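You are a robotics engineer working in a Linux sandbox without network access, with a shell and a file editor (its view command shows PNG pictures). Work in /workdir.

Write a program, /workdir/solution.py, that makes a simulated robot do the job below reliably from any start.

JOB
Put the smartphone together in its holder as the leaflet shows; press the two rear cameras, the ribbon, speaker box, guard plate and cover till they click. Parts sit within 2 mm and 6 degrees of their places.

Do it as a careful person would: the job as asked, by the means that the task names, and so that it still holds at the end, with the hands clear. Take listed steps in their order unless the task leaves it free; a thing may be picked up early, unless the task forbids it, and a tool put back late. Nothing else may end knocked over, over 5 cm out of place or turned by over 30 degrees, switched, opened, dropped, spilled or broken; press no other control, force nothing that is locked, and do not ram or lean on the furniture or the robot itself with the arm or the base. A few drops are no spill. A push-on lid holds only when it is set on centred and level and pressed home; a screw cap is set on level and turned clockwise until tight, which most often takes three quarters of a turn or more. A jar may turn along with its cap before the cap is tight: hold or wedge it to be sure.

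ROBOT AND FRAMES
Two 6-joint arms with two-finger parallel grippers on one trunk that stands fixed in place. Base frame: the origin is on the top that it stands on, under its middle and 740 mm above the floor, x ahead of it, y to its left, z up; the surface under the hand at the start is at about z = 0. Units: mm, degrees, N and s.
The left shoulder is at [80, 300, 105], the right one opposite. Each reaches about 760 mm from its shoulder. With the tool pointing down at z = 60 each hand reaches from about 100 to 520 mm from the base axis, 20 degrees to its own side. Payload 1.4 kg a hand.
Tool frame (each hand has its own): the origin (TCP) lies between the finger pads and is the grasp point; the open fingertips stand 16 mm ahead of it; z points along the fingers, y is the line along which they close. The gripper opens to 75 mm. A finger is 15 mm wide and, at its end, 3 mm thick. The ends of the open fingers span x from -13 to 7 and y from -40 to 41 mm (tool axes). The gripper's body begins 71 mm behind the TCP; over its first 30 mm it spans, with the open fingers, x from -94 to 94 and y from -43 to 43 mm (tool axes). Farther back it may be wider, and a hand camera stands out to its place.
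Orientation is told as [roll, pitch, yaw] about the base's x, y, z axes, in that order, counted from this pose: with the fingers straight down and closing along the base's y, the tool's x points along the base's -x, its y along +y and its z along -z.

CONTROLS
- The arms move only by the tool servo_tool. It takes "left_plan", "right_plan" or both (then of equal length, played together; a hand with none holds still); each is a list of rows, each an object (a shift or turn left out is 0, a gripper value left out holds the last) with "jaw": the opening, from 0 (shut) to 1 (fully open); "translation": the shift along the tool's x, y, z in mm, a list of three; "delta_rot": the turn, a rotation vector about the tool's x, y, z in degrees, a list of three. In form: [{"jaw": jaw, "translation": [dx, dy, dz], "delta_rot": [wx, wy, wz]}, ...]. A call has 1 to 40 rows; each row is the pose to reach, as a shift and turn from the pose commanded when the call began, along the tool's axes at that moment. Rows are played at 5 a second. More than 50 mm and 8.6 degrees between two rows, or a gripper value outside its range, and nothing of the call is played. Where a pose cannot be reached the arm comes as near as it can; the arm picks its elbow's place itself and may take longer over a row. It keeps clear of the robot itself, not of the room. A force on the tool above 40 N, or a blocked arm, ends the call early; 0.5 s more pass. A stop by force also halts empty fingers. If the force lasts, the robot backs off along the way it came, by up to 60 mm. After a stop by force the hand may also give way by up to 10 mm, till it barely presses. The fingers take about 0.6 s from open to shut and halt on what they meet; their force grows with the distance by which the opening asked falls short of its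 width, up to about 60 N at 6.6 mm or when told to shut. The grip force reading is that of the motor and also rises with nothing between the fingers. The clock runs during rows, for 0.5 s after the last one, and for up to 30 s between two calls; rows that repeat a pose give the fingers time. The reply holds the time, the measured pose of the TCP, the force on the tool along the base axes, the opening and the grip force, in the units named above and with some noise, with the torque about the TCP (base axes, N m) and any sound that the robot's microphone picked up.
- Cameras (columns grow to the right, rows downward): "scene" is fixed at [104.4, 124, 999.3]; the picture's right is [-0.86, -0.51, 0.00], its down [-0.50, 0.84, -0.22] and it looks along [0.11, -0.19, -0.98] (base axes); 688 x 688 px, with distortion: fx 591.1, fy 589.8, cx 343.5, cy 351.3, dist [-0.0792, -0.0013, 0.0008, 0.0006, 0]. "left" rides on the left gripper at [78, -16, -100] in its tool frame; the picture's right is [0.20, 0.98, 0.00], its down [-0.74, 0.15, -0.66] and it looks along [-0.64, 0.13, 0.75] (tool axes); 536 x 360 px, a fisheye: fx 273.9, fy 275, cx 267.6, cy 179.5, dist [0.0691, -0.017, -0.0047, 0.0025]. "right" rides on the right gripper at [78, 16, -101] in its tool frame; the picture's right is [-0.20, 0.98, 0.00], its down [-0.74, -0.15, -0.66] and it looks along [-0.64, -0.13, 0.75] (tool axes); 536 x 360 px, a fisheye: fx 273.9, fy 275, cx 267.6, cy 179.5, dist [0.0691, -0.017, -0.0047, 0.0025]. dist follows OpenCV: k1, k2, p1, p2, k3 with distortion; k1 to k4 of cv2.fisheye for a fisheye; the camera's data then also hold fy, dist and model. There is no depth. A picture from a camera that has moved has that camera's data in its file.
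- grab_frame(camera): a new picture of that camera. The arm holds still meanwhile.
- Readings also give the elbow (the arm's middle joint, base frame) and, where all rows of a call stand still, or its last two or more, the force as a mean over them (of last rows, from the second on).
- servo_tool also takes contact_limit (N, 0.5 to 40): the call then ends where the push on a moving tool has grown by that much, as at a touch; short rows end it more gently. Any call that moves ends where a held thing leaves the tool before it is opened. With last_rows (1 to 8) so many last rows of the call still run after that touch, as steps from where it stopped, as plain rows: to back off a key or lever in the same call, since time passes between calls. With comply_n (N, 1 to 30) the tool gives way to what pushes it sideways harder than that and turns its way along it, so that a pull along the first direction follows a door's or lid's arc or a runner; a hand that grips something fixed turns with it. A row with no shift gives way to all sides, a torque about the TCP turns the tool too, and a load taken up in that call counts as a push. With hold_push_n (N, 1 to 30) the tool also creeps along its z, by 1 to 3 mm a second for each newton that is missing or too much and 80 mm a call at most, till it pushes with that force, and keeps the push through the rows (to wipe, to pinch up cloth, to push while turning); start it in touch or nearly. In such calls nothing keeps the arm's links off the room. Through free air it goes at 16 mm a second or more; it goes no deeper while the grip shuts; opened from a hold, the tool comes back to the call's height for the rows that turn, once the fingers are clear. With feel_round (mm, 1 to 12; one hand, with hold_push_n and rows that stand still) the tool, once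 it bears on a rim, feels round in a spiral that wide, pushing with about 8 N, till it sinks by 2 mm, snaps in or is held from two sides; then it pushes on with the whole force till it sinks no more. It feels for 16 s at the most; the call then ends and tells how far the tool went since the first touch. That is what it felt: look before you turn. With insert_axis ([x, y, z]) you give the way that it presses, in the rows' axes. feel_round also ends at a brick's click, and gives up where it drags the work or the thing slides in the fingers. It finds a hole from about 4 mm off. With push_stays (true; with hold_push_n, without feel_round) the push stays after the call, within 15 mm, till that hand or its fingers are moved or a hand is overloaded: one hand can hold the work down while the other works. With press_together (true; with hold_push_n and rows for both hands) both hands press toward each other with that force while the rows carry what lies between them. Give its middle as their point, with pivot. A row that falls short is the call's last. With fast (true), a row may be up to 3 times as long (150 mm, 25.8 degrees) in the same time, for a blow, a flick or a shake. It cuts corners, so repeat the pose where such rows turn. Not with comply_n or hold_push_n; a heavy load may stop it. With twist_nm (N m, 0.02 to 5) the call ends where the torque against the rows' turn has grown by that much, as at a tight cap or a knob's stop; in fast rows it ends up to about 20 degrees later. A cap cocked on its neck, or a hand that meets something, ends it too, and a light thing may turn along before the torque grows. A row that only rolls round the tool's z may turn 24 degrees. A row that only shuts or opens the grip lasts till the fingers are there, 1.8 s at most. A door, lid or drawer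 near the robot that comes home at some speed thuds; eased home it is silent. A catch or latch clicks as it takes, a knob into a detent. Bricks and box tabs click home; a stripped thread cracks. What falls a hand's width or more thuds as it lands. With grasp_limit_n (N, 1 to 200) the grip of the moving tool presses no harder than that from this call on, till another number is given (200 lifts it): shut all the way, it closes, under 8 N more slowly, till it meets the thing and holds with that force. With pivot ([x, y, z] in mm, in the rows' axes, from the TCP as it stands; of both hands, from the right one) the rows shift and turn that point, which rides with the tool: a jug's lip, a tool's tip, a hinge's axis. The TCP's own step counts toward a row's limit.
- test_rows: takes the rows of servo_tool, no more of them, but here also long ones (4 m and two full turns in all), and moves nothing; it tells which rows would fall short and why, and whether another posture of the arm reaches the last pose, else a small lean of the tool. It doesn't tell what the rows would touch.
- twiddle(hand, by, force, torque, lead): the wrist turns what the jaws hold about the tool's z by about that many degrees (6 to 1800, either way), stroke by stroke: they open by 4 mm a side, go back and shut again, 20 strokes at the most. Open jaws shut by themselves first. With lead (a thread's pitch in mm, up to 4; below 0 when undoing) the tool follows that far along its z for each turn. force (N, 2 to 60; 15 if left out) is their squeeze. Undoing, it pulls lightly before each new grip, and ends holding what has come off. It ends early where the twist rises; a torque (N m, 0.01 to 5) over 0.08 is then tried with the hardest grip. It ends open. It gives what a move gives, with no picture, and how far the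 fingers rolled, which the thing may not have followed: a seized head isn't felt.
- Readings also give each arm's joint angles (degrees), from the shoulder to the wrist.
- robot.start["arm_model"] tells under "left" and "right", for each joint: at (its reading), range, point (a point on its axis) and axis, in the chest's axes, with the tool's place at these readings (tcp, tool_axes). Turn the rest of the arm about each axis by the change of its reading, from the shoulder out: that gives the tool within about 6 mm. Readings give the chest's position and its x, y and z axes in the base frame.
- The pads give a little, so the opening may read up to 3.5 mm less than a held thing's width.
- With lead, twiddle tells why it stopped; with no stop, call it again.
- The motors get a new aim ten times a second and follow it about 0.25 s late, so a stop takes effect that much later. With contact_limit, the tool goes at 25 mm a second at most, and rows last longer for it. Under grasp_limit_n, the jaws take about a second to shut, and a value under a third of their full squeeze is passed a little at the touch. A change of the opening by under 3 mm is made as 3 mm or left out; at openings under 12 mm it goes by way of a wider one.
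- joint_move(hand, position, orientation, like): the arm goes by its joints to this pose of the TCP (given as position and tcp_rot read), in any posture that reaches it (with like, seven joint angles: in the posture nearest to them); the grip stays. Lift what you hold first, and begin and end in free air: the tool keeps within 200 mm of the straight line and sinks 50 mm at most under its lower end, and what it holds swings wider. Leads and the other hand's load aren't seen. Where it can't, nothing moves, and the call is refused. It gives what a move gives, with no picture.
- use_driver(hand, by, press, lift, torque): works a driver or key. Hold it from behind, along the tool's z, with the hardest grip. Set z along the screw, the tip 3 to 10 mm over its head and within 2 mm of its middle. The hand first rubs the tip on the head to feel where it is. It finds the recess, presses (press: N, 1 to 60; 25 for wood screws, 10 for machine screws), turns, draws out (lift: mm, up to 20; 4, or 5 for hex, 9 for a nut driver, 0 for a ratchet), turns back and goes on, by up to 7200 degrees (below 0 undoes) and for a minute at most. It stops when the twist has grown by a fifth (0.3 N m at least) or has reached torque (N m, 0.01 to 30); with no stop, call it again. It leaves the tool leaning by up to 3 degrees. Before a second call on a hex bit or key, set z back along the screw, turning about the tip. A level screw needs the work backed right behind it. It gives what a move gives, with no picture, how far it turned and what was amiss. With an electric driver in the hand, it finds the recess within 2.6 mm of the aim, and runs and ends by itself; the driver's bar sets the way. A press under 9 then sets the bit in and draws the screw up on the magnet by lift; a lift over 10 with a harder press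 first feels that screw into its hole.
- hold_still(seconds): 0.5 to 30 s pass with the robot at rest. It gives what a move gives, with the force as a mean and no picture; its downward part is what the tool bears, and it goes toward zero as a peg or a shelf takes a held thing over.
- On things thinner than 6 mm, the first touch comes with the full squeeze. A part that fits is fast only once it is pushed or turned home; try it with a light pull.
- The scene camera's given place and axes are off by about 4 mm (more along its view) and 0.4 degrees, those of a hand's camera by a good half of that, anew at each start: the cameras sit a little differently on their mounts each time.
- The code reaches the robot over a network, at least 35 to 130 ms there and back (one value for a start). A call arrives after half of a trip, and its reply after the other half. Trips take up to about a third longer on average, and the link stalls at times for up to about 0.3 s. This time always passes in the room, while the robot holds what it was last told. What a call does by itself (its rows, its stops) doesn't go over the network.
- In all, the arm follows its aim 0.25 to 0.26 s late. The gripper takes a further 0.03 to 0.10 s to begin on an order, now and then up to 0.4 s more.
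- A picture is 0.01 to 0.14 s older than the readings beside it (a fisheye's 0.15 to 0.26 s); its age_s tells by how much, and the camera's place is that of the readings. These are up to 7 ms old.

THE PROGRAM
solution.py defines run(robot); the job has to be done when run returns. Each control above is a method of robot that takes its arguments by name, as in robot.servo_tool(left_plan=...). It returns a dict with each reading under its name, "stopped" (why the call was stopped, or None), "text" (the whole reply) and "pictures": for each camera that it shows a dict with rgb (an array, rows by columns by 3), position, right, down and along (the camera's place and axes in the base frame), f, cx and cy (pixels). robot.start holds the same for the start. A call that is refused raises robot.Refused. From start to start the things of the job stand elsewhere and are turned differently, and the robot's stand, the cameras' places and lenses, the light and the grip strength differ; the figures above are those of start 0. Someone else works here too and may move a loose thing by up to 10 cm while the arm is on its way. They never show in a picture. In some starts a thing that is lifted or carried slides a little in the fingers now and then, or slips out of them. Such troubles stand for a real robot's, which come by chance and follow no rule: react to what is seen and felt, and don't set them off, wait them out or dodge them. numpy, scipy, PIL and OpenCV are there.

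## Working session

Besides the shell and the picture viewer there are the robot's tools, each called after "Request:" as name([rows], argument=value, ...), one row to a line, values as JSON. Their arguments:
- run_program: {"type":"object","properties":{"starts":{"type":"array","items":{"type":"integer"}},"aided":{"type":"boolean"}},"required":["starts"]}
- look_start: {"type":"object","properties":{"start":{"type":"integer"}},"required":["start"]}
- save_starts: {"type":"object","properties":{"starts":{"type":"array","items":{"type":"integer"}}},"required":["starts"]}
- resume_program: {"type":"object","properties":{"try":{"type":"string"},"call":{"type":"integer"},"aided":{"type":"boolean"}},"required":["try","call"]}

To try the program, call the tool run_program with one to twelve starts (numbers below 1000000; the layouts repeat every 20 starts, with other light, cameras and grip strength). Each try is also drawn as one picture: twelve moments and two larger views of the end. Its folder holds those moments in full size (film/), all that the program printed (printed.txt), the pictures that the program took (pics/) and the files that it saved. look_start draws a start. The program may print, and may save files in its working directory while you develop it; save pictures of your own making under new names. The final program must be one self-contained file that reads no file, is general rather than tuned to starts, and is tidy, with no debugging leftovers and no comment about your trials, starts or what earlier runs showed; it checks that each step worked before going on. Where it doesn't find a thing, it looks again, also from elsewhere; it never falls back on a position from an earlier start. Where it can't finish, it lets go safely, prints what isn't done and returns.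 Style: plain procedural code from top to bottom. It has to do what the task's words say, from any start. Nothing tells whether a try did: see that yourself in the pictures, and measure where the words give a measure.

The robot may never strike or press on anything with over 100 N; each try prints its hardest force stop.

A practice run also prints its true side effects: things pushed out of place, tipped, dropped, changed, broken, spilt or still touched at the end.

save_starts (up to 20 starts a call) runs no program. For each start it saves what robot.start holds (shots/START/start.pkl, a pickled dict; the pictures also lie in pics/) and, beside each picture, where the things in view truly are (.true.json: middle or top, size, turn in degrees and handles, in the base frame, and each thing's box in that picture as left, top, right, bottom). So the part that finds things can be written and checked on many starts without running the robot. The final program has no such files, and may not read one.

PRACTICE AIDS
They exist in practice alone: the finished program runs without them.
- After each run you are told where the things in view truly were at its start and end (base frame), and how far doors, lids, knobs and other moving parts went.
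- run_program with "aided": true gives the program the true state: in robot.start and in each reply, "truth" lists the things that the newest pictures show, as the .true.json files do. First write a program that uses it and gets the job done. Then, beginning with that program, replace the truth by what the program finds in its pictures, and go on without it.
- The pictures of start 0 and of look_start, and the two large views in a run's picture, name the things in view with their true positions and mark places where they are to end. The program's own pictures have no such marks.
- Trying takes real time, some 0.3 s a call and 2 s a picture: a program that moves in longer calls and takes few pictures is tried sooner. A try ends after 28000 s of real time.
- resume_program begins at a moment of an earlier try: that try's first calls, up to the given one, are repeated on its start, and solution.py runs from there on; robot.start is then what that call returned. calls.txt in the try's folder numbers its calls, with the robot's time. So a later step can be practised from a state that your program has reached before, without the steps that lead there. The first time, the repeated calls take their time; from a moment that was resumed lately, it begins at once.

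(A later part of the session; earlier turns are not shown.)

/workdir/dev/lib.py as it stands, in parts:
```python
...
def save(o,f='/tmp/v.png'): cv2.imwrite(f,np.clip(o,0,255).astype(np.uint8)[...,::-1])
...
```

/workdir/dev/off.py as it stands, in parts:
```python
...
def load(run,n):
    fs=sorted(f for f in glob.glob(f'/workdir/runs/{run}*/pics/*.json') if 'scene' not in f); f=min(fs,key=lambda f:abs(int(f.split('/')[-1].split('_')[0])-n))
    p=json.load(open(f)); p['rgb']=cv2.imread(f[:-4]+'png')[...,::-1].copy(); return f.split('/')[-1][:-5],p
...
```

```bash
cd /workdir && sed -n 1160,1548p solution.py
```

```text
        settle(arm, where(arm, base) @ target, None, 0.35)
        observe(arm, base, 3)
        miss, slack = miss_of(arm, base, target), 1 + attempt / 10
        if (abs(miss[2]) < band * slack and np.linalg.norm(miss[:2]) < 2 and trim(arm, base, target, within * slack, size)
                and abs(miss_of(arm, base, target)[2]) < band * slack + 0.3):
            return
    raise Mishap('the hand did not come to its place')


def touch_down(arm, base, target, within):
    """Set the fingertips lightly on a surface, at which the tool has the pose `target` on `base`."""
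    for _ in range(4):
        settle(arm, where(arm, base) @ raised(target, -0.3), None, 0)
        observe(arm, base, 3)
        miss = miss_of(arm, base, target)
        if np.linalg.norm(miss[:2]) < within and miss[2] > -2:
            return


# ---------------------------------------------------------------- choosing arm and grip

# The parts in the leaflet's order: what each sits on and where; its width between jaws that close along its x and
# along its y; how high over its underside the fingertips end; the least height from which it is let go; and the spot
# at which it is pressed if it must click.
PARTS = {
    'coin motor': ('frame', (58, 24.2, FLOOR), (10, 10), 0.0, 4, None),
    'selfie camera': ('frame', (-64.8, 8.6, FLOOR), (8, 8), 0.8, 4, None),
    'ear speaker': ('frame', (-64.8, -6.7, FLOOR), (8, 14), 0.8, 4, None),
    'socket board': ('frame', (57.9, -7.4, FLOOR), (23.7, 47), -1.1, 4, None),
    'motherboard': ('frame', (-43.4, -0.2, FLOOR), (31.7, 61.7), -0.8, 4, None),
    'small camera': ('frame', (-47.5, 23.2, FLOOR), (10, 10), 2.0, 4, (0, 0, 6.6)),
    'large camera': ('frame', (-62.3, 23.2, FLOOR), (12.8, 12.8), 2.5, 4, (0, 0, 7.2)),
    'pouch battery': ('frame', (9.5, 0, FLOOR), (68.6, 55.6), 1.0, 3.5, None),
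    'link ribbon': ('frame', (8.5, -19.9, 14.5), (None, 11.1), -2.0, 4.5, (0, 0, 1.4)),
    'guard plate': ('frame', (-54, -7.8, 14.4), (31.7, 45.4), -1.3, 3.7, (1, 0.5, 2.3)),
    'speaker box': ('frame', (58, 9.5, 14.2), (23.7, 42.9), -0.7, 3.9, (0, 0, 1.75)),
    'finger reader': ('guard plate', (4, 8, 1.1), (12.4, 12.4), 0.1, 2.5, None),
    'rear cover': ('frame', (0, 0, 11.2), (None, 68.9), 2.0, 6.3, (0, 0, 6.8)),
}
PARTS = {name: {'base': base, 'seat': flat(*seat), 'widths': widths, 'tips': tips, 'drop': drop, 'spot': spot}
         for name, (base, seat, widths, tips, drop, spot) in PARTS.items()}
# Where the larger parts may be held, with the jaws closing along their x and along their y: how far to the side of
# the middle, and how awkward that is. The boards are best taken where their chips reach to the edge, and the ribbon
# is too thin to hold but by its plugs.
HOLDS = {
    'socket board': ({6: 0, -12: 3, 16: 3}, {0: 1}),
    'motherboard': ({-3: 0, -20: 3, 9: 3}, {9: 5}),
    'pouch battery': ({0: 0, -15: 3, 15: 3}, {0: 0, -20: 3, 20: 3}),
    'link ribbon': ({}, {-42: 0.1, 42: 0.1}),
    'guard plate': ({0: 0, -11: 3, 14: 3}, {0: 0, 9: 3}),
    'speaker box': ({0: 0, -13: 3, 10: 3}, {0: 0}),
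    'rear cover': ({}, {offset: abs(offset) / 20 for offset in (0, -20, 20, -35, 35, -50, 50)}),
}


def grips_of(name):
    """The ways to hold a part: the tool's pose on it, the width between the jaws, and how awkward that is."""
    part, grips = PARTS[name], []
    for pitch, yaw in product((0, 12, -12, 24, 32), (0, 90, 180, 270)):
        axis = int(yaw % 180 == 0)
        for offset, awkward in HOLDS.get(name, [{0: 0}] * 2)[axis].items():
            point, width = flat(offset * axis, offset * (1 - axis), part['tips'], yaw), part['widths'][axis]
            hidden = name == 'link ribbon' and (offset > 0) == (yaw == 180)
            grips.append({'point': point, 'tool': point @ DOWN @ pose(turn=(0, pitch, 0)) @ pose((-2, 0, -TIP)), 'width': width,
                          'opening': min(width + 16, FULL_GAP), 'touch': False, 'key': (name, yaw, offset, pitch),
                          'cost': abs(pitch) / 6 + awkward + 3 * hidden})
    return grips


def fitted_grips(arm, name):
    """The ways to hold a part where it lies now: the fingers go no deeper than what lies round it lets them."""
    if name not in arm['things'] or name in ON_REST and np.linalg.norm(gap_to(on_station(arm, name), flat(*ON_REST[name][1]))[:3]) < 3:
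        return grips_of(name)
    bodies, T, grips = group(arm, lineage(arm, name)[-1], name), on_station(arm, name), []
    points = SHAPES[name]['points']
    seems_sunk = np.clip(-np.percentile(height_over(bodies, apply(T, points * (1, 1, 0))), 20), 0, 1.5)
    for grip in grips_of(name):
        opening = min(grip['width'] + 5, FULL_GAP)
        room = headroom(bodies, T @ grip['tool'], (grip['width'], opening))
        lift = 0.5 - room if room < 1.5 else 0
        if lift + PARTS[name]['tips'] < points[:, 2].max() + seems_sunk - 0.8:
            grips.append({**grip, 'tool': raised(grip['tool'], lift), 'opening': opening, 'touch': room < 1.5,
                          'cost': grip['cost'] + 2 * max(0, lift)})
    return grips


def strain(arm, base, target):
    """How hard it is for the arm to work at `target`, a pose on `base`; infinite where it can't."""
    T = upright(where(arm, lineage(arm, base)[-1])) @ on_station(arm, base) @ target
    other_foot = arm['points'][0, :2] * (1, -1)
    if from_foot(arm, T) > 540 or np.linalg.norm(T[:2, 3] - other_foot) < 190:
        return np.inf
    spare = min(leeway(arm, inverse(arm, raised(T, height))) for height in (0, 12))
    return np.inf if spare < -2 else (12 / (spare - 2) if spare > 3 else 24 - 4 * spare) + (from_foot(arm, T) / 400) ** 2


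def drop_height(arm, name, base, tool, width):
    """How high over its seat a part is let go: clear of the catches, and with the fingers clear of all around."""
    room = headroom(group(arm, 'holder', name), on_station(arm, base) @ tool, (width, min(width + 4, FULL_GAP)))
    return max(2.0 if base == 'holder' else PARTS[name]['drop'], 1.4 - room)


def takings(arms, name, failed):
    """The arms and grips that can take a part from where it lies, or the one that holds it, each with its cost."""
    options = [(0.0, arm, arm['grip']) for arm in arms if held_by(arm) == name]
    options = options or [(strain(arm, name, grip['tool']) + grip['cost'] + 0.3 * arm['parked'], arm, grip)
                          for grip in fitted_grips(arms[0], name) for arm in arms]
    options = [(cost + 2 * failed.count((arm['side'], grip['key'])), arm, grip) for cost, arm, grip in options]
    return sorted((option for option in options if option[0] < np.inf), key=lambda option: option[0])


def best_way(options, name, base, seat):
    """Of the ways to take a part, the one that best brings it to the pose `seat` on `base`: cost, arm and grip."""
    best = np.inf, None, None
    for cost, arm, grip in options:
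        if cost < best[0]:
            cost += strain(arm, base, seat @ grip['tool'])
        if cost < best[0]:
            cost += drop_height(arm, name, base, seat @ grip['tool'], grip['width']) / 2
        if cost < best[0]:
            best = cost, arm, grip
    return best


def free_spots(arm, name):
    """Poses on the table beside the holder, in the holder's axes, where a part can lie with room for the fingers."""
    others = [(station, abs(SHAPES[station]['points']).max(0)[:2] + 14) for station in STATIONS if station != name]
    for spot in (flat(x, y, 0, yaw) for x in (0, -70, 70) for y in (-125, 125) for yaw in range(0, 360, 30)):
        T = where(arm, 'holder') @ spot
        outline = apply(T, SHAPES[name]['points'])
        if np.linalg.norm(T[:2, 3]) > 150 and not any(
                (abs(apply(inv(where(arm, station)), outline)[:, :2]) < half).all(1).any() for station, half in others):
            yield raised(spot, -SHAPES[name]['points'][:, 2].min())


def plan(arms, name, failed):
    """Arm, grip, and the pose on a thing that a part goes to next: its seat or, where no hand can turn it far
    enough in one go, a spot on the table from which it is taken anew. None if no hand can get at it."""
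    part, options = PARTS[name], takings(arms, name, failed)
    cost, arm, grip = best_way(options, name, part['base'], part['seat'])
    stuck = sum(failed.count((each['side'], each['grip']['key'])) for each in arms if held_by(each))
    best = cost + 5 * max(0, stuck - 1), arm, grip, part['base'], part['seat']
    detour = 2 if part['tips'] > 0 else 7  # thin parts are hard to take from the table
    for spot in free_spots(arms[0], name) if best[0] > 10 + detour else ():
        cost, arm, grip = best_way(options, name, 'holder', spot)
        cost += detour
        if cost + 4 < best[0]:
            later = [{**each, 'things': {**each['things'], name: ('holder', spot)}} for each in arms]
            cost += best_way(takings(later, name, []), name, part['base'], part['seat'])[0]
            if cost < best[0]:
                best = cost, arm, grip, 'holder', spot
    return best[1:] if best[0] < np.inf else None


def best_press(arms, name, spot):
    """The arm and the tool's pose on a part with which it is best pressed at a spot."""
    options = []
    for arm in arms:
        for yaw in range(0, 360, 45):
            if name == 'guard plate' and yaw % 180 == 0:
                continue  # the thin rim of its pocket would lie along the slit between the fingertips and could wedge there
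            tool = flat(*spot, yaw) @ DOWN @ pose((-1.35, 0, -TIP))
            turn = np.linalg.norm(gap_to(where(arm, name) @ tool, arm['pose'])[3:])
            room = headroom(group(arm, 'holder', name), on_station(arm, name) @ tool, (0,), 1)
            options.append((strain(arm, name, tool) + 2 * arm['parked'] + turn / 120 + 3 * max(0, 1 - room), arm, tool))
    return min(options, key=lambda option: option[0])[1:]


# ---------------------------------------------------------------- the job

PROUD = 1.3  # how high a part that must click stands over its seat before it does


def offset_of(arm, name):
    """Shift and turn of a part from its seat."""
    part = PARTS[name]
    return gap_to(inv(where(arm, part['base']) @ part['seat']) @ where(arm, name), np.eye(4))


def set_height(arm, name, height):
    """Record a part as standing so high over its seat."""
    put(arm, name, where(arm, name) @ pose((0, 0, height - offset_of(arm, name)[2])))


def follow_held(arm):
    """Update the pose of the held part, which may ride up, tip or slide between the jaws, from the last picture."""
    name = held_by(arm)
    put(arm, name, arm['pose'] @ arm['grip']['taken'])
    pivot, tipping = where(arm, name) @ arm['grip']['point'], 1 if name == 'link ribbon' else 3
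    T, share = track(arm, [arm['view']], name, 'holder', (0.2, 0.15, 1.0, 1, tipping, 0.5), 4, pivot)
    slid, slid_share = track(arm, [arm['view']], name, 'holder', (2.5, 0.15, 1.0, 1, 4, 1), 12, pivot)
    put(arm, name, slid if slid_share > max(share + 0.15, 0.5) else T)


def pick(arm, name, grip):
    """Take a part from where it lies and lift it a little."""
    view, things = approach(arm, name, grip['tool'], grip['opening']), arm['things']
    if name in things:
        before = things[name]
        confirm(arm, [view], name, (1, 1, 0.01, 0.01, 0.01, 3), 6)
        # A small part's own outline tells its place less exactly than that of the whole rest does.
        if name in ROUND and np.linalg.norm(gap_to(things[name][1], before[1])[:2]) < 0.7:
            things[name] = before
    if grip['touch']:
        touch_down(arm, name, raised(grip['tool'], -0.7), 1.2)
    else:
        across = 0.25 if grip['width'] < 15 else 0.6
        bring(arm, name, grip['tool'], np.array((across, 1.0) if grip['key'][1] % 180 else (1.0, across)), (5, 5), 0.5)
    play(arm, [arm['aim' if grip['touch'] else 'joints']] * 8, grip['width'] - 2.5, grasp_limit_n=15)
    for _ in range(5):
        if arm['gap'] > grip['width'] - 2.2 and arm['squeeze'] < 7:
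            order(arm, 'hold_still', seconds=1.5)
    if not gripping(arm, grip['width']):
        jaws(arm, grip['opening'])
        raise Gone(name, 'was not gripped')
    # The jaws centre the part between them and turn it square.
    error = gap_to(inv(arm['pose']) @ where(arm, name) @ grip['tool'], np.eye(4))
    arm['grip'] = {**grip, 'from': arm['pose'], 'taken': pose(error[:3] * (1, 0, 1), error[3:] * (0, 1, 0)) @ inv(grip['tool'])}
    things[name] = arm['side'], arm['grip']['taken']
    rise(arm, 14)


def pick_cover(arm, grip, base, seat):
    """Once held, the cover hides most of the holder, so that is sighted beforehand from where the cover will go."""
    hover(arm, base, seat @ grip['tool'], FULL_GAP)
    holder = where(arm, 'holder')
    pick(arm, 'rear cover', grip)
    put(arm, 'holder', holder)


def place(arm, name, base, seat):
    """Bring the held part to just over the pose `seat` on `base` and let it go."""
    width, size = arm['grip']['width'], abs(SHAPES[name]['points'] - arm['grip']['tool'][:3, 3]).max(0)[:2]
    approach(arm, base, seat @ inv(arm['things'][name][1]))
    follow_held(arm)
    for _ in range(3):
        tool = seat @ inv(arm['things'][name][1])
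        target = raised(tool, drop_height(arm, name, base, tool, width))
        bring(arm, base, target, 3 if base == 'holder' else 0.5 if max(size) > 60 else 0.3, size, 0.6)
        follow_held(arm)
        if np.linalg.norm(gap_to(tool @ arm['things'][name][1], seat)[:2]) < 0.8:
            break
    jaws(arm, min(width + 4, FULL_GAP), 4)
    arm['things'][name] = base, raised(seat, PROUD if base != 'holder' and PARTS[name]['spot'] else 0)


def check(arm, name, spread=None):
    """Draw the hand back from a part and see how it lies."""
    rise(arm, 12)
    jaws(arm, FULL_GAP)
    examine(arm, name, spread or (1, 1, 0.25 if PARTS[name]['spot'] else 0.1, 0.5, 0.5, 3))


def press(arms, name):
    """Press on a part with the shut fingertips, harder and harder, until it clicks, and see how it then lies."""
    arm, tool = best_press(arms, name, PARTS[name]['spot'])
    clear_way(arms, arm)
    approach(arm, name, raised(tool, -4), 0)
    touch_down(arm, name, tool, 1.5)
    rest, clicks = arm['joints'], arm['clicks']
    for force in (10, 16, 22, 28, 34):
        ease(arm, rest + lean(arm, (0, 0, -force)))
        if arm['clicks'] > clicks:
            break
    ease(arm, rest)
    if arm['clicks'] == clicks:
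        check(arm, name)
    elif name == 'small camera':  # too dark for its height to be seen
        set_height(arm, name, 0)
        rise(arm, 12)
    else:
        set_height(arm, name, PROUD / 2)
        check(arm, name, (0.3, 0.3, 0.6, 0.5, 0.5, 1))


def nudge(arms, name):
    """Set a finger on a part that lies beside its seat or has caught on its rim, and draw it in."""
    offset = offset_of(arms[0], name)
    top = 50 - height_over([(SHAPES[name], np.eye(4))], np.array([(x, y, 50.0) for x in (-2, 0, 2) for y in (-2, 0, 2)])).min()
    arm, tool = best_press(arms, name, (0, 0, top))
    clear_way(arms, arm)
    approach(arm, name, raised(tool, -4), 0)
    touch_down(arm, name, tool, 1.5)
    distance, rest, start = np.linalg.norm(offset[:2]), arm['joints'], apply(arm['pose'], (0, 0, TIP))
    way = -where(arm, 'frame')[:3, :3] @ np.r_[offset[:2], 0] / max(distance, 0.3)
    twist = np.clip(offset[5], -8, 8) * np.sign(forward(arm, rest)[1][5, 5])
    ease(arm, rest + lean(arm, (0, 0, -1.5)))
    ease(arm, rest + lean(arm, 3 * way - (0, 0, 1.5)) - np.r_[np.zeros(5), twist], 8)
    ease(arm, arm['joints'])
    moved = apply(arm['pose'], (0, 0, TIP))[:2] - start[:2]
    if distance > np.linalg.norm(moved) + 2:
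        put(arm, name, flat(*moved) @ where(arm, name))
    else:
        seat = where(arm, PARTS[name]['base']) @ PARTS[name]['seat']
        put(arm, name, seat @ pose(offset[:3] * (0.3, 0.3, bool(PARTS[name]['spot']))))
    check(arm, name)


def install(arms, name):
    """Bring a part from wherever it lies to its seat, and press it home if it must click. True once that is so."""
    part, things, size = PARTS[name], arms[0]['things'], abs(SHAPES[name]['points']).max(0)[:2]
    missing, tried, nudges, presses = [], [], 0, 0
    clicks_before = clicks_doubted = sum(arm['clicks'] for arm in arms)
    for _ in range(24):
        try:
            while missing:
                if not find(arms, missing[-1]):
                    return False
                missing.pop()
            offset = offset_of(arms[0], name)[[0, 1, 5]] if lineage(arms[0], name)[-1] == 'holder' else np.full(3, np.inf)
            off, clicks = max(stray(offset, size), abs(offset[2]) / 6), sum(arm['clicks'] for arm in arms)
            if part['spot'] and clicks > clicks_doubted and off < 3 and offset_of(arms[0], name)[2] > 0.55:
                # It has clicked but stands high. If it is home after all, another press brings no click.
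                clicks_doubted = clicks
                press(arms, name)
            elif (clicks > clicks_before and off < 3) if part['spot'] else off < (1.1 if nudges else 0.8):
                put(arms[0], name, where(arms[0], name), part['base'])
                set_height(arms[0], name, 0)
                return True
            elif part['spot'] and off < 1.5 and presses <= nudges:
                press(arms, name)
                presses += 1
            elif off < 3 and nudges < 2 or off < np.inf and nudges < 6 and not takings(arms, name, tried):
                nudges += 1
                nudge(arms, name)
            else:
                way = plan(arms, name, tried)
                if way is None:
                    raise Gone(name, 'seems to lie where no hand gets at it')
                arm, grip, base, seat = way
                tried.append((arm['side'], grip['key']))
                clear_way(arms, arm)
                if name == 'rear cover' and not held_by(arm):
                    pick_cover(arm, grip, base, seat)
                elif not held_by(arm):
                    pick(arm, name, grip)
                place(arm, name, base, seat)
                nudges = presses = 0
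                check(arm, name)
        except (Gone, Mishap) as trouble:
            if isinstance(trouble, Gone):
                print('The {} {}; looking for it again.'.format(*trouble.args))
                lose(arms, trouble.args[0])
                missing.append(trouble.args[0])
            else:
                print(f'Trying the {name} again: {trouble}')
            for arm in arms:
                back_off(arm)
    return False


def survey(arms):
    """Find the hand cameras' places on the hands, and the stations on the table. True if all were found."""
    for _ in range(3):
        try:
            for arm in arms:
                park(arm)
                if find_fingers(arm, look(arm)['lens']) < 0.6:
                    find_fingers(arm, arm['robot'].start['pictures'][arm['side']])
            if all(station in arms[0]['sees'] or find(arms, station) for station in STATIONS):
                return True
        except Mishap:
            for arm in arms:
                back_off(arm)
    return False


def stand_down(arm):
    """Put back a part that the hand still holds, and draw the hand away."""
    for _ in range(3):
        try:
            if held_by(arm):
                settle(arm, raised(arm['grip']['from'], 2))
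                jaws(arm, arm['grip']['opening'])
                del arm['things'][held_by(arm)]
            return park(arm)
        except (Gone, Mishap):
            back_off(arm)


def run(robot):
    things, to_do = first_things(), list(PARTS)
    arms = [make_arm(robot, side, things) for side in ('left', 'right')]
    if survey(arms):
        while to_do and install(arms, to_do[0]):
            to_do.pop(0)
    for arm in arms:
        stand_down(arm)
    print('Not in place: ' + ', '.join(to_do) if to_do else 'The phone is put together.')
```

```bash
cd /workdir && ls runs/043_start901/pics/*.png | xargs -n1 basename | tr '\n' ' '; ls runs/043_start901 dev src
```

```text
000_left.png 000_right.png 000_scene.png 003_left.png 007_right.png 008_scene.png 011_right.png 013_right.png 018_left.png 022_scene.png 025_right.png 027_right.png 030_right.png 033_right.png 037_scene.png 039_right.png 042_right.png 044_right.png 048_scene.png 050_right.png 053_right.png 055_right.png 058_right.png 063_right.png 065_right.png 068_right.png 070_right.png 072_right.png 075_right.png 077_right.png 082_right.png 084_right.png 089_left.png 092_left.png 094_left.png 096_left.png 098_left.png 101_left.png 105_left.png 108_left.png 110_left.png 112_left.png 117_left.png 119_left.png 122_left.png 124_left.png 126_left.png 131_left.png 133_left.png 135_left.png 138_left.png 140_left.png 142_left.png 144_left.png 146_left.png 148_left.png 151_left.png 155_left.png 157_left.png 162_right.png 164_right.png 166_right.png 171_right.png 173_right.png 175_right.png 178_right.png 180_right.png 182_right.png 186_right.png 189_right.png 193_left.png 195_left.png 198_left.png 200_left.png 204_left.png 206_left.png 209_left.png 211_left.png 213_left.png 217_left.png 219_left.png 222_left.png 224_left.png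 226_left.png 228_left.png 232_left.png 235_left.png 237_left.png 239_left.png 243_left.png 245_left.png 248_left.png 250_left.png 252_left.png 259_left.png 261_left.png 263_left.png 265_left.png 267_left.png 271_left.png 277_left.png 279_left.png 282_left.png 284_left.png 286_left.png 289_left.png 291_left.png 293_left.png 295_left.png 298_left.png 300_left.png 302_left.png 304_left.png 307_left.png 309_left.png 311_left.png 313_left.png 316_left.png 318_left.png 320_left.png 322_left.png 327_right.png 331_left.png 335_right.png 340_left.png 344_right.png dev:
ba.pkl
ba.py
ba2.py
ba3.py
bad.py
bare.py
blk.py
cam.py
cl.py
cl2.py
col.py
ct.py
ct2.py
e1.py
e10.py
e11.py
e12.py
e13.py
e14.py
e15.py
e16.py
e17.py
e18.py
e19.py
e2.py
e3.py
e4.py
e5.py
e6.py
e7.py
e8.py
e9.py
ex.py
ex2.py
ex3.py
final_037.py
final_042.py
fing.py
fitted.py
fric.py
full.py
gr.py
gs.py
harness.py
hb.py
hts.py
hts2.py
ident.py
kin.py
layouts.pkl
lib.py
like.py
mock.py
models_old.py
mont.py
off.py
onrest.py
orth.py
p2c.py
pl.py
pz.py
rec.py
rec1.py
rv.py
sfm.pkl
sfm.py
slips.py
spies.py
src_old
src_old2
src_old3
src_old4
src_old5
src_old6
src_old7
st.py
stiff.py
sub.py
surv.py
t1.py
t2.py
t3.py
t4.py
t5.py
t6.py
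t7.py
tr.py
tr.sh
x10.py
x18.py
xlib.py
yaw.py
zoom.py

runs/043_start901:
calls.txt
film
film.png
pics
printed.txt
solution.py

src:
10_geometry.py
20_models.py
30_vision.py
40_arms.py
50_moves.py
60_seeing.py
65_finding.py
70_placing.py
80_planning.py
90_job.py
```

```bash
cd /workdir && cat dev/mont.py | head -30; python - <<'E'
from PIL import Image, ImageDraw
import json
def mont(names,out,cols=3):
    ims=[Image.open(f'runs/043_start901/pics/{n}.png').convert('RGB') for n in names]
    w,h=ims[0].size
    M=Image.new('RGB',(w*cols,h*((len(ims)+cols-1)//cols)))
    for k,(n,im) in enumerate(zip(names,ims)):
        j=json.load(open(f'runs/043_start901/pics/{n}.json'))
        ImageDraw.Draw(im).text((4,4),n+' '+str([round(x) for x in j['position']]),fill=(255,255,0))
        M.paste(im,(k%cols*w,k//cols*h))
    M.save(out)
mont([f'{n}_left' for n in (243,245,248,250,252,259,261,263,265,267,271,277)],'/tmp/m1.png')
mont([f'{n}_left' for n in (279,282,284,286,289,291,293,295,298,300,302,304)],'/tmp/m2.png')
E
```

```text
import sys
from PIL import Image, ImageDraw
# mont.py out scale cols rot files...
out,scale,cols,rot=sys.argv[1],float(sys.argv[2]),int(sys.argv[3]),int(sys.argv[4]); fs=sys.argv[5:]
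ims=[Image.open(f).convert('RGB') for f in fs]
ims=[i.rotate(rot).resize((int(i.width*scale),int(i.height*scale)),Image.LANCZOS) for i in ims]
w=max(i.width for i in ims); h=max(i.height for i in ims)
W=Image.new('RGB',(w*cols,h*((len(ims)+cols-1)//cols)))
for k,i in enumerate(ims):
    ImageDraw.Draw(i).text((3,3),fs[k].split('/')[-1],fill=(255,255,0))
    W.paste(i,(w*(k%cols),h*(k//cols)))
W.save(out)
```

View /tmp/m1.png

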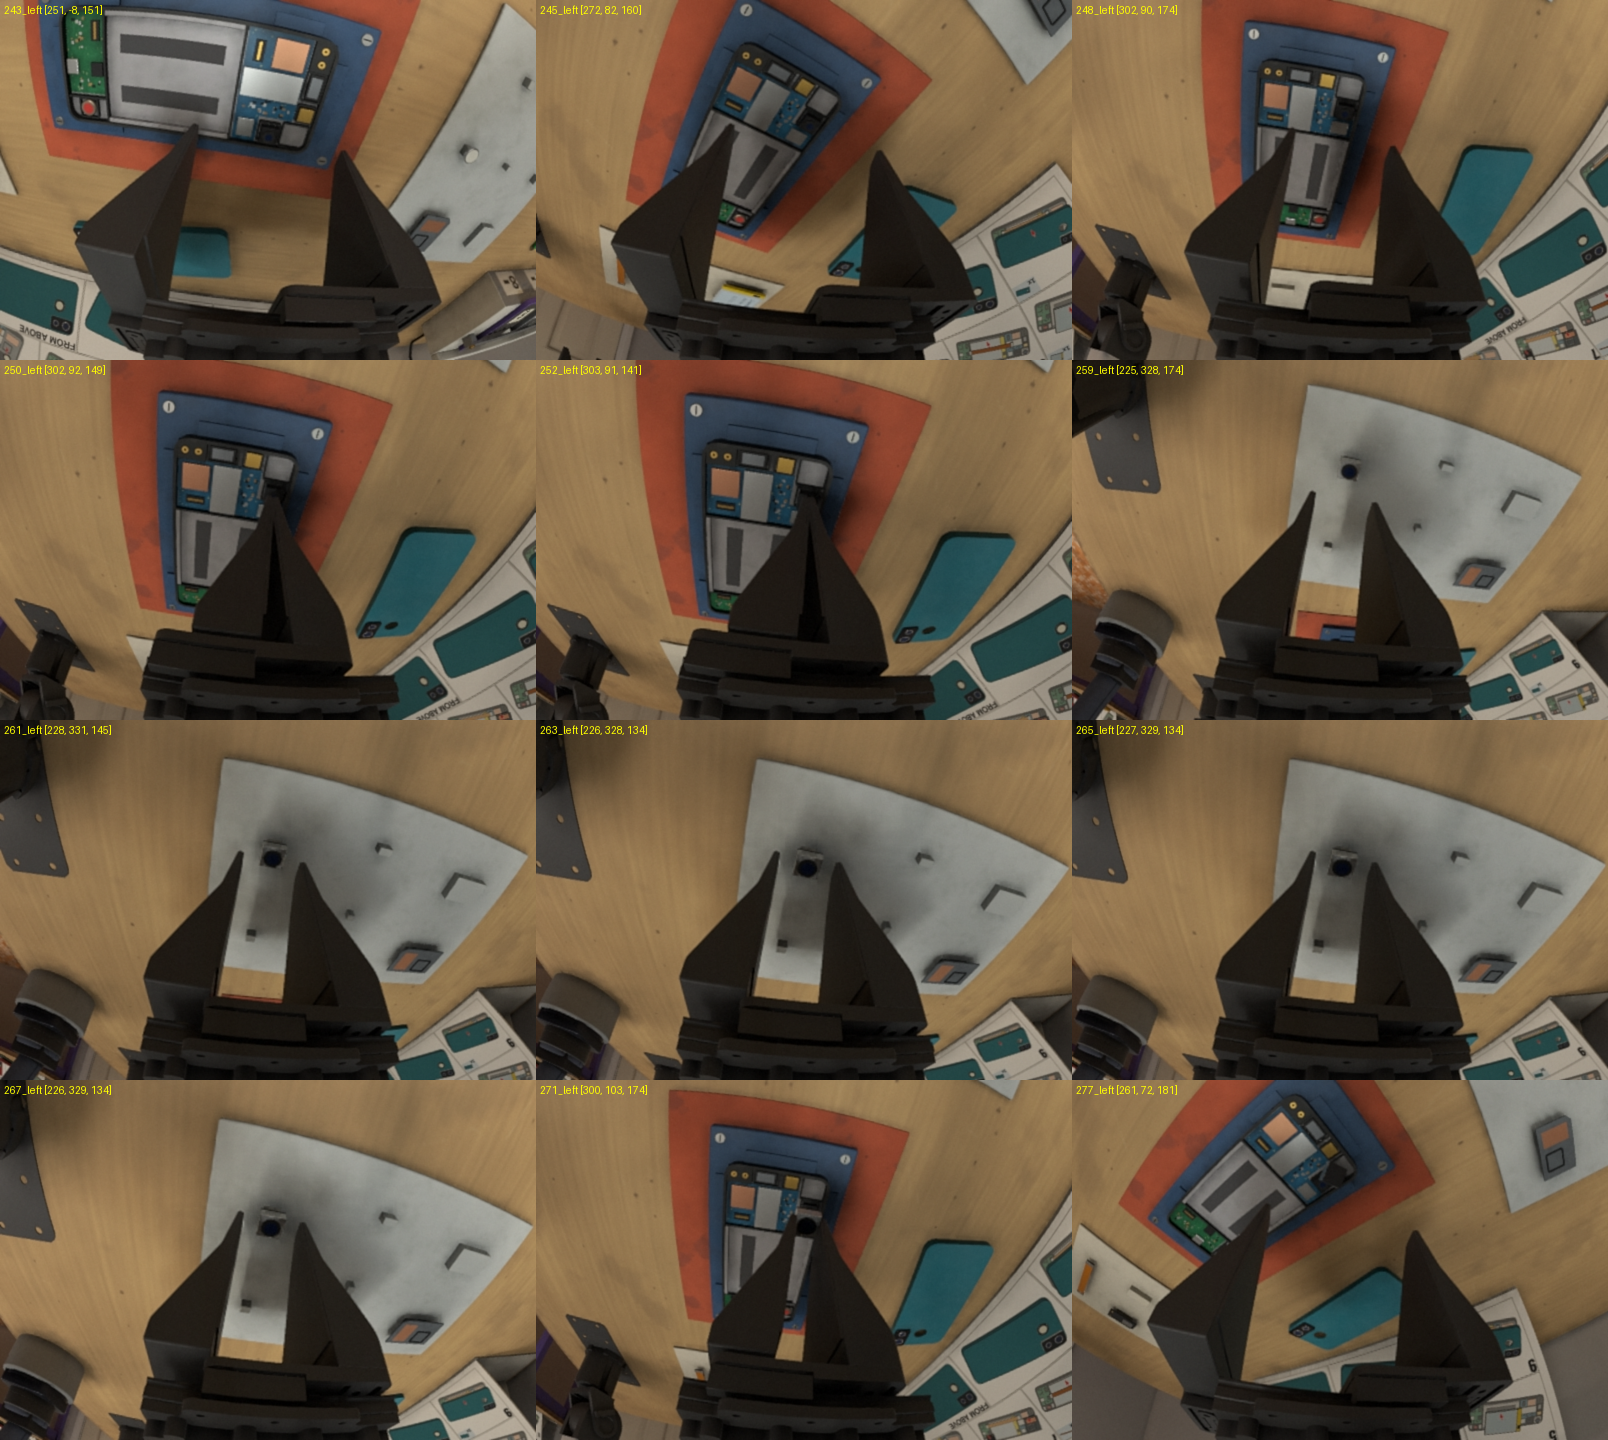

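```bash
cd /workdir && python - <<'E'
from PIL import Image, ImageDraw
import numpy as np
def crop(n,cx,cy,r=45,s=6):
    im=Image.open(f'runs/043_start901/pics/{n}_left.png').convert('RGB').crop((cx-r,cy-r,cx+r,cy+r)).resize((2*r*s,2*r*s),Image.LANCZOS)
    a=(np.array(im)/255.)**0.6*255
    im=Image.fromarray(a.astype('uint8'))
    ImageDraw.Draw(im).text((4,4),str(n),fill=(255,255,0)); return im
ims=[crop(271,270,140),crop(277,255,90)]
M=Image.new('RGB',(1080,540))
for k,i in enumerate(ims): M.paste(i,(540*k,0))
M.save('/tmp/z.png')
E
```

```text
(no output)
```

View /tmp/z.png

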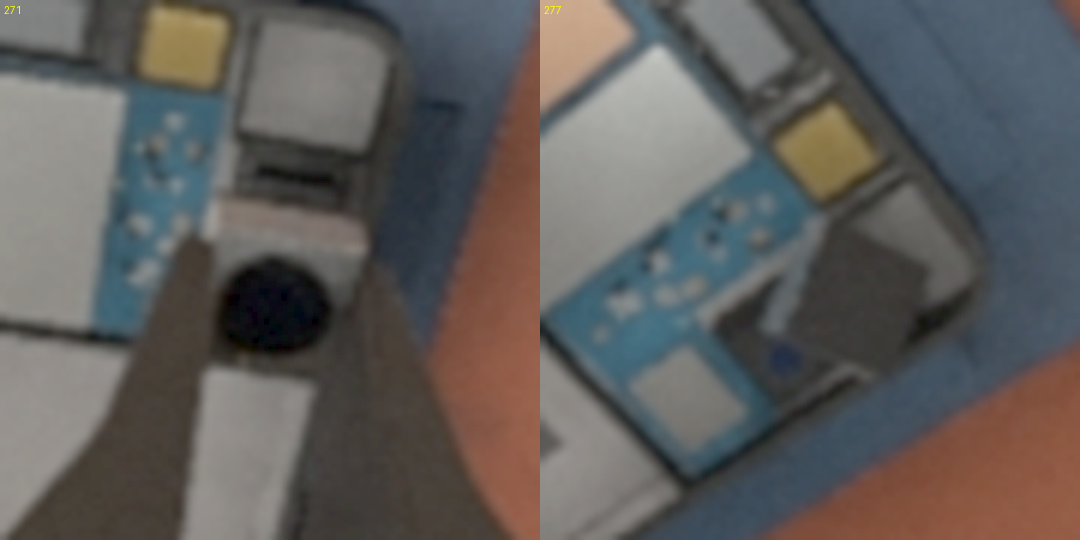

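View /tmp/m2.png

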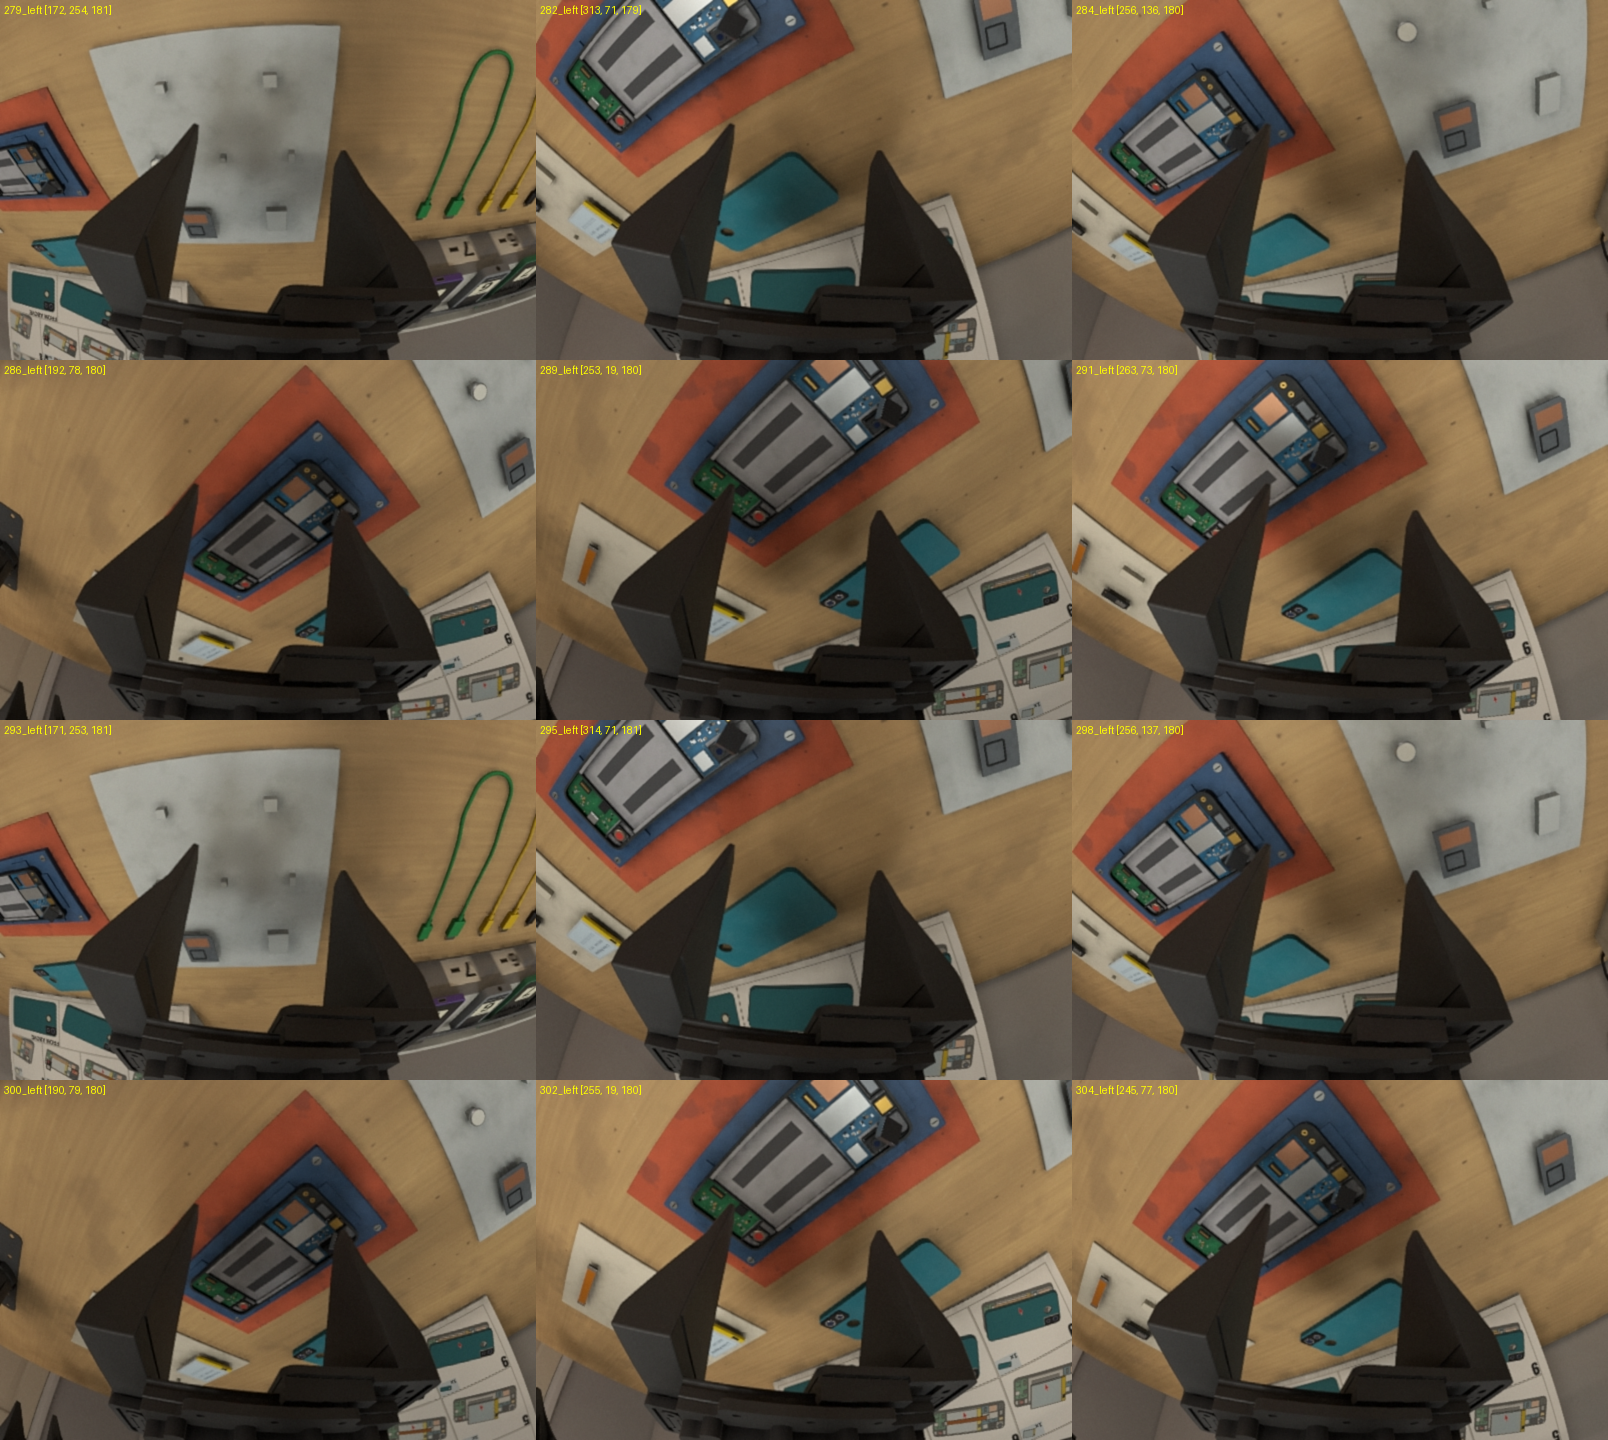

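```bash
cd /workdir && cat dev/slips.py | head -40; grep -l -i "left the fingers\|Looking for" runs/*/printed.txt | while read f; do echo "$f: $(grep -i -h 'left the fingers\|Looking for\|Not in place' $f | tr '\n' '|' | cut -c1-250)"; done; ls -d runs/* | wc -l
```

```text
import sys; sys.path.insert(0,'/workdir/dev')
from rv import *
for d in sorted(sum([glob.glob('/workdir/runs/%s*'%r) for r in sys.argv[1:]],[])):
    L=pickle.load(open(d+'/log.pkl','rb'))
    for i,l in enumerate(L):
        if l['kind']=='call' and 'left the tool' in l['rep']['text']:
            side='left' if 'left_plan' in l['kw'] else 'right'; v=[x for x in L[:i] if x['kind']=='view'][-1]; name=v['tag']; prev=[x for x in L[:i] if x['kind']=='call'][-1]['rep']
            later=[x['truth'].get(name) for x in L[i:] if x['kind']=='view' and x['truth']][:3]; t=later[-1] if later else None
            print(d.split('/')[-1],l['n'],'%-14s'%name,l['rep']['stopped'][11:18],'of',len(l['kw'][side+'_plan']),'z %.0f'%l['rep'][side+'_position'][2],'gap',prev[side+'_finger_gap'],'F',prev[side+'_finger_force'],'->',l['rep'][side+'_finger_gap'],'t %.0f'%l['rep']['time_s'],t and (t['tilt'],t['foot_top_z']))
runs/037_start704/printed.txt: Looking for the socket board again.|
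runs/042_start813/printed.txt: Looking for the socket board again.|Looking for the pouch battery again.|
runs/043_start901/printed.txt: The large camera has left the fingers; looking for it again.|Not in place: large camera, pouch battery, link ribbon, guard plate, speaker box, finger reader, rear cover|
runs/043_start908/printed.txt: The pouch battery has left the fingers; looking for it again.|
runs/043_start910/printed.txt: The rear cover has left the fingers; looking for it again.|
138
```

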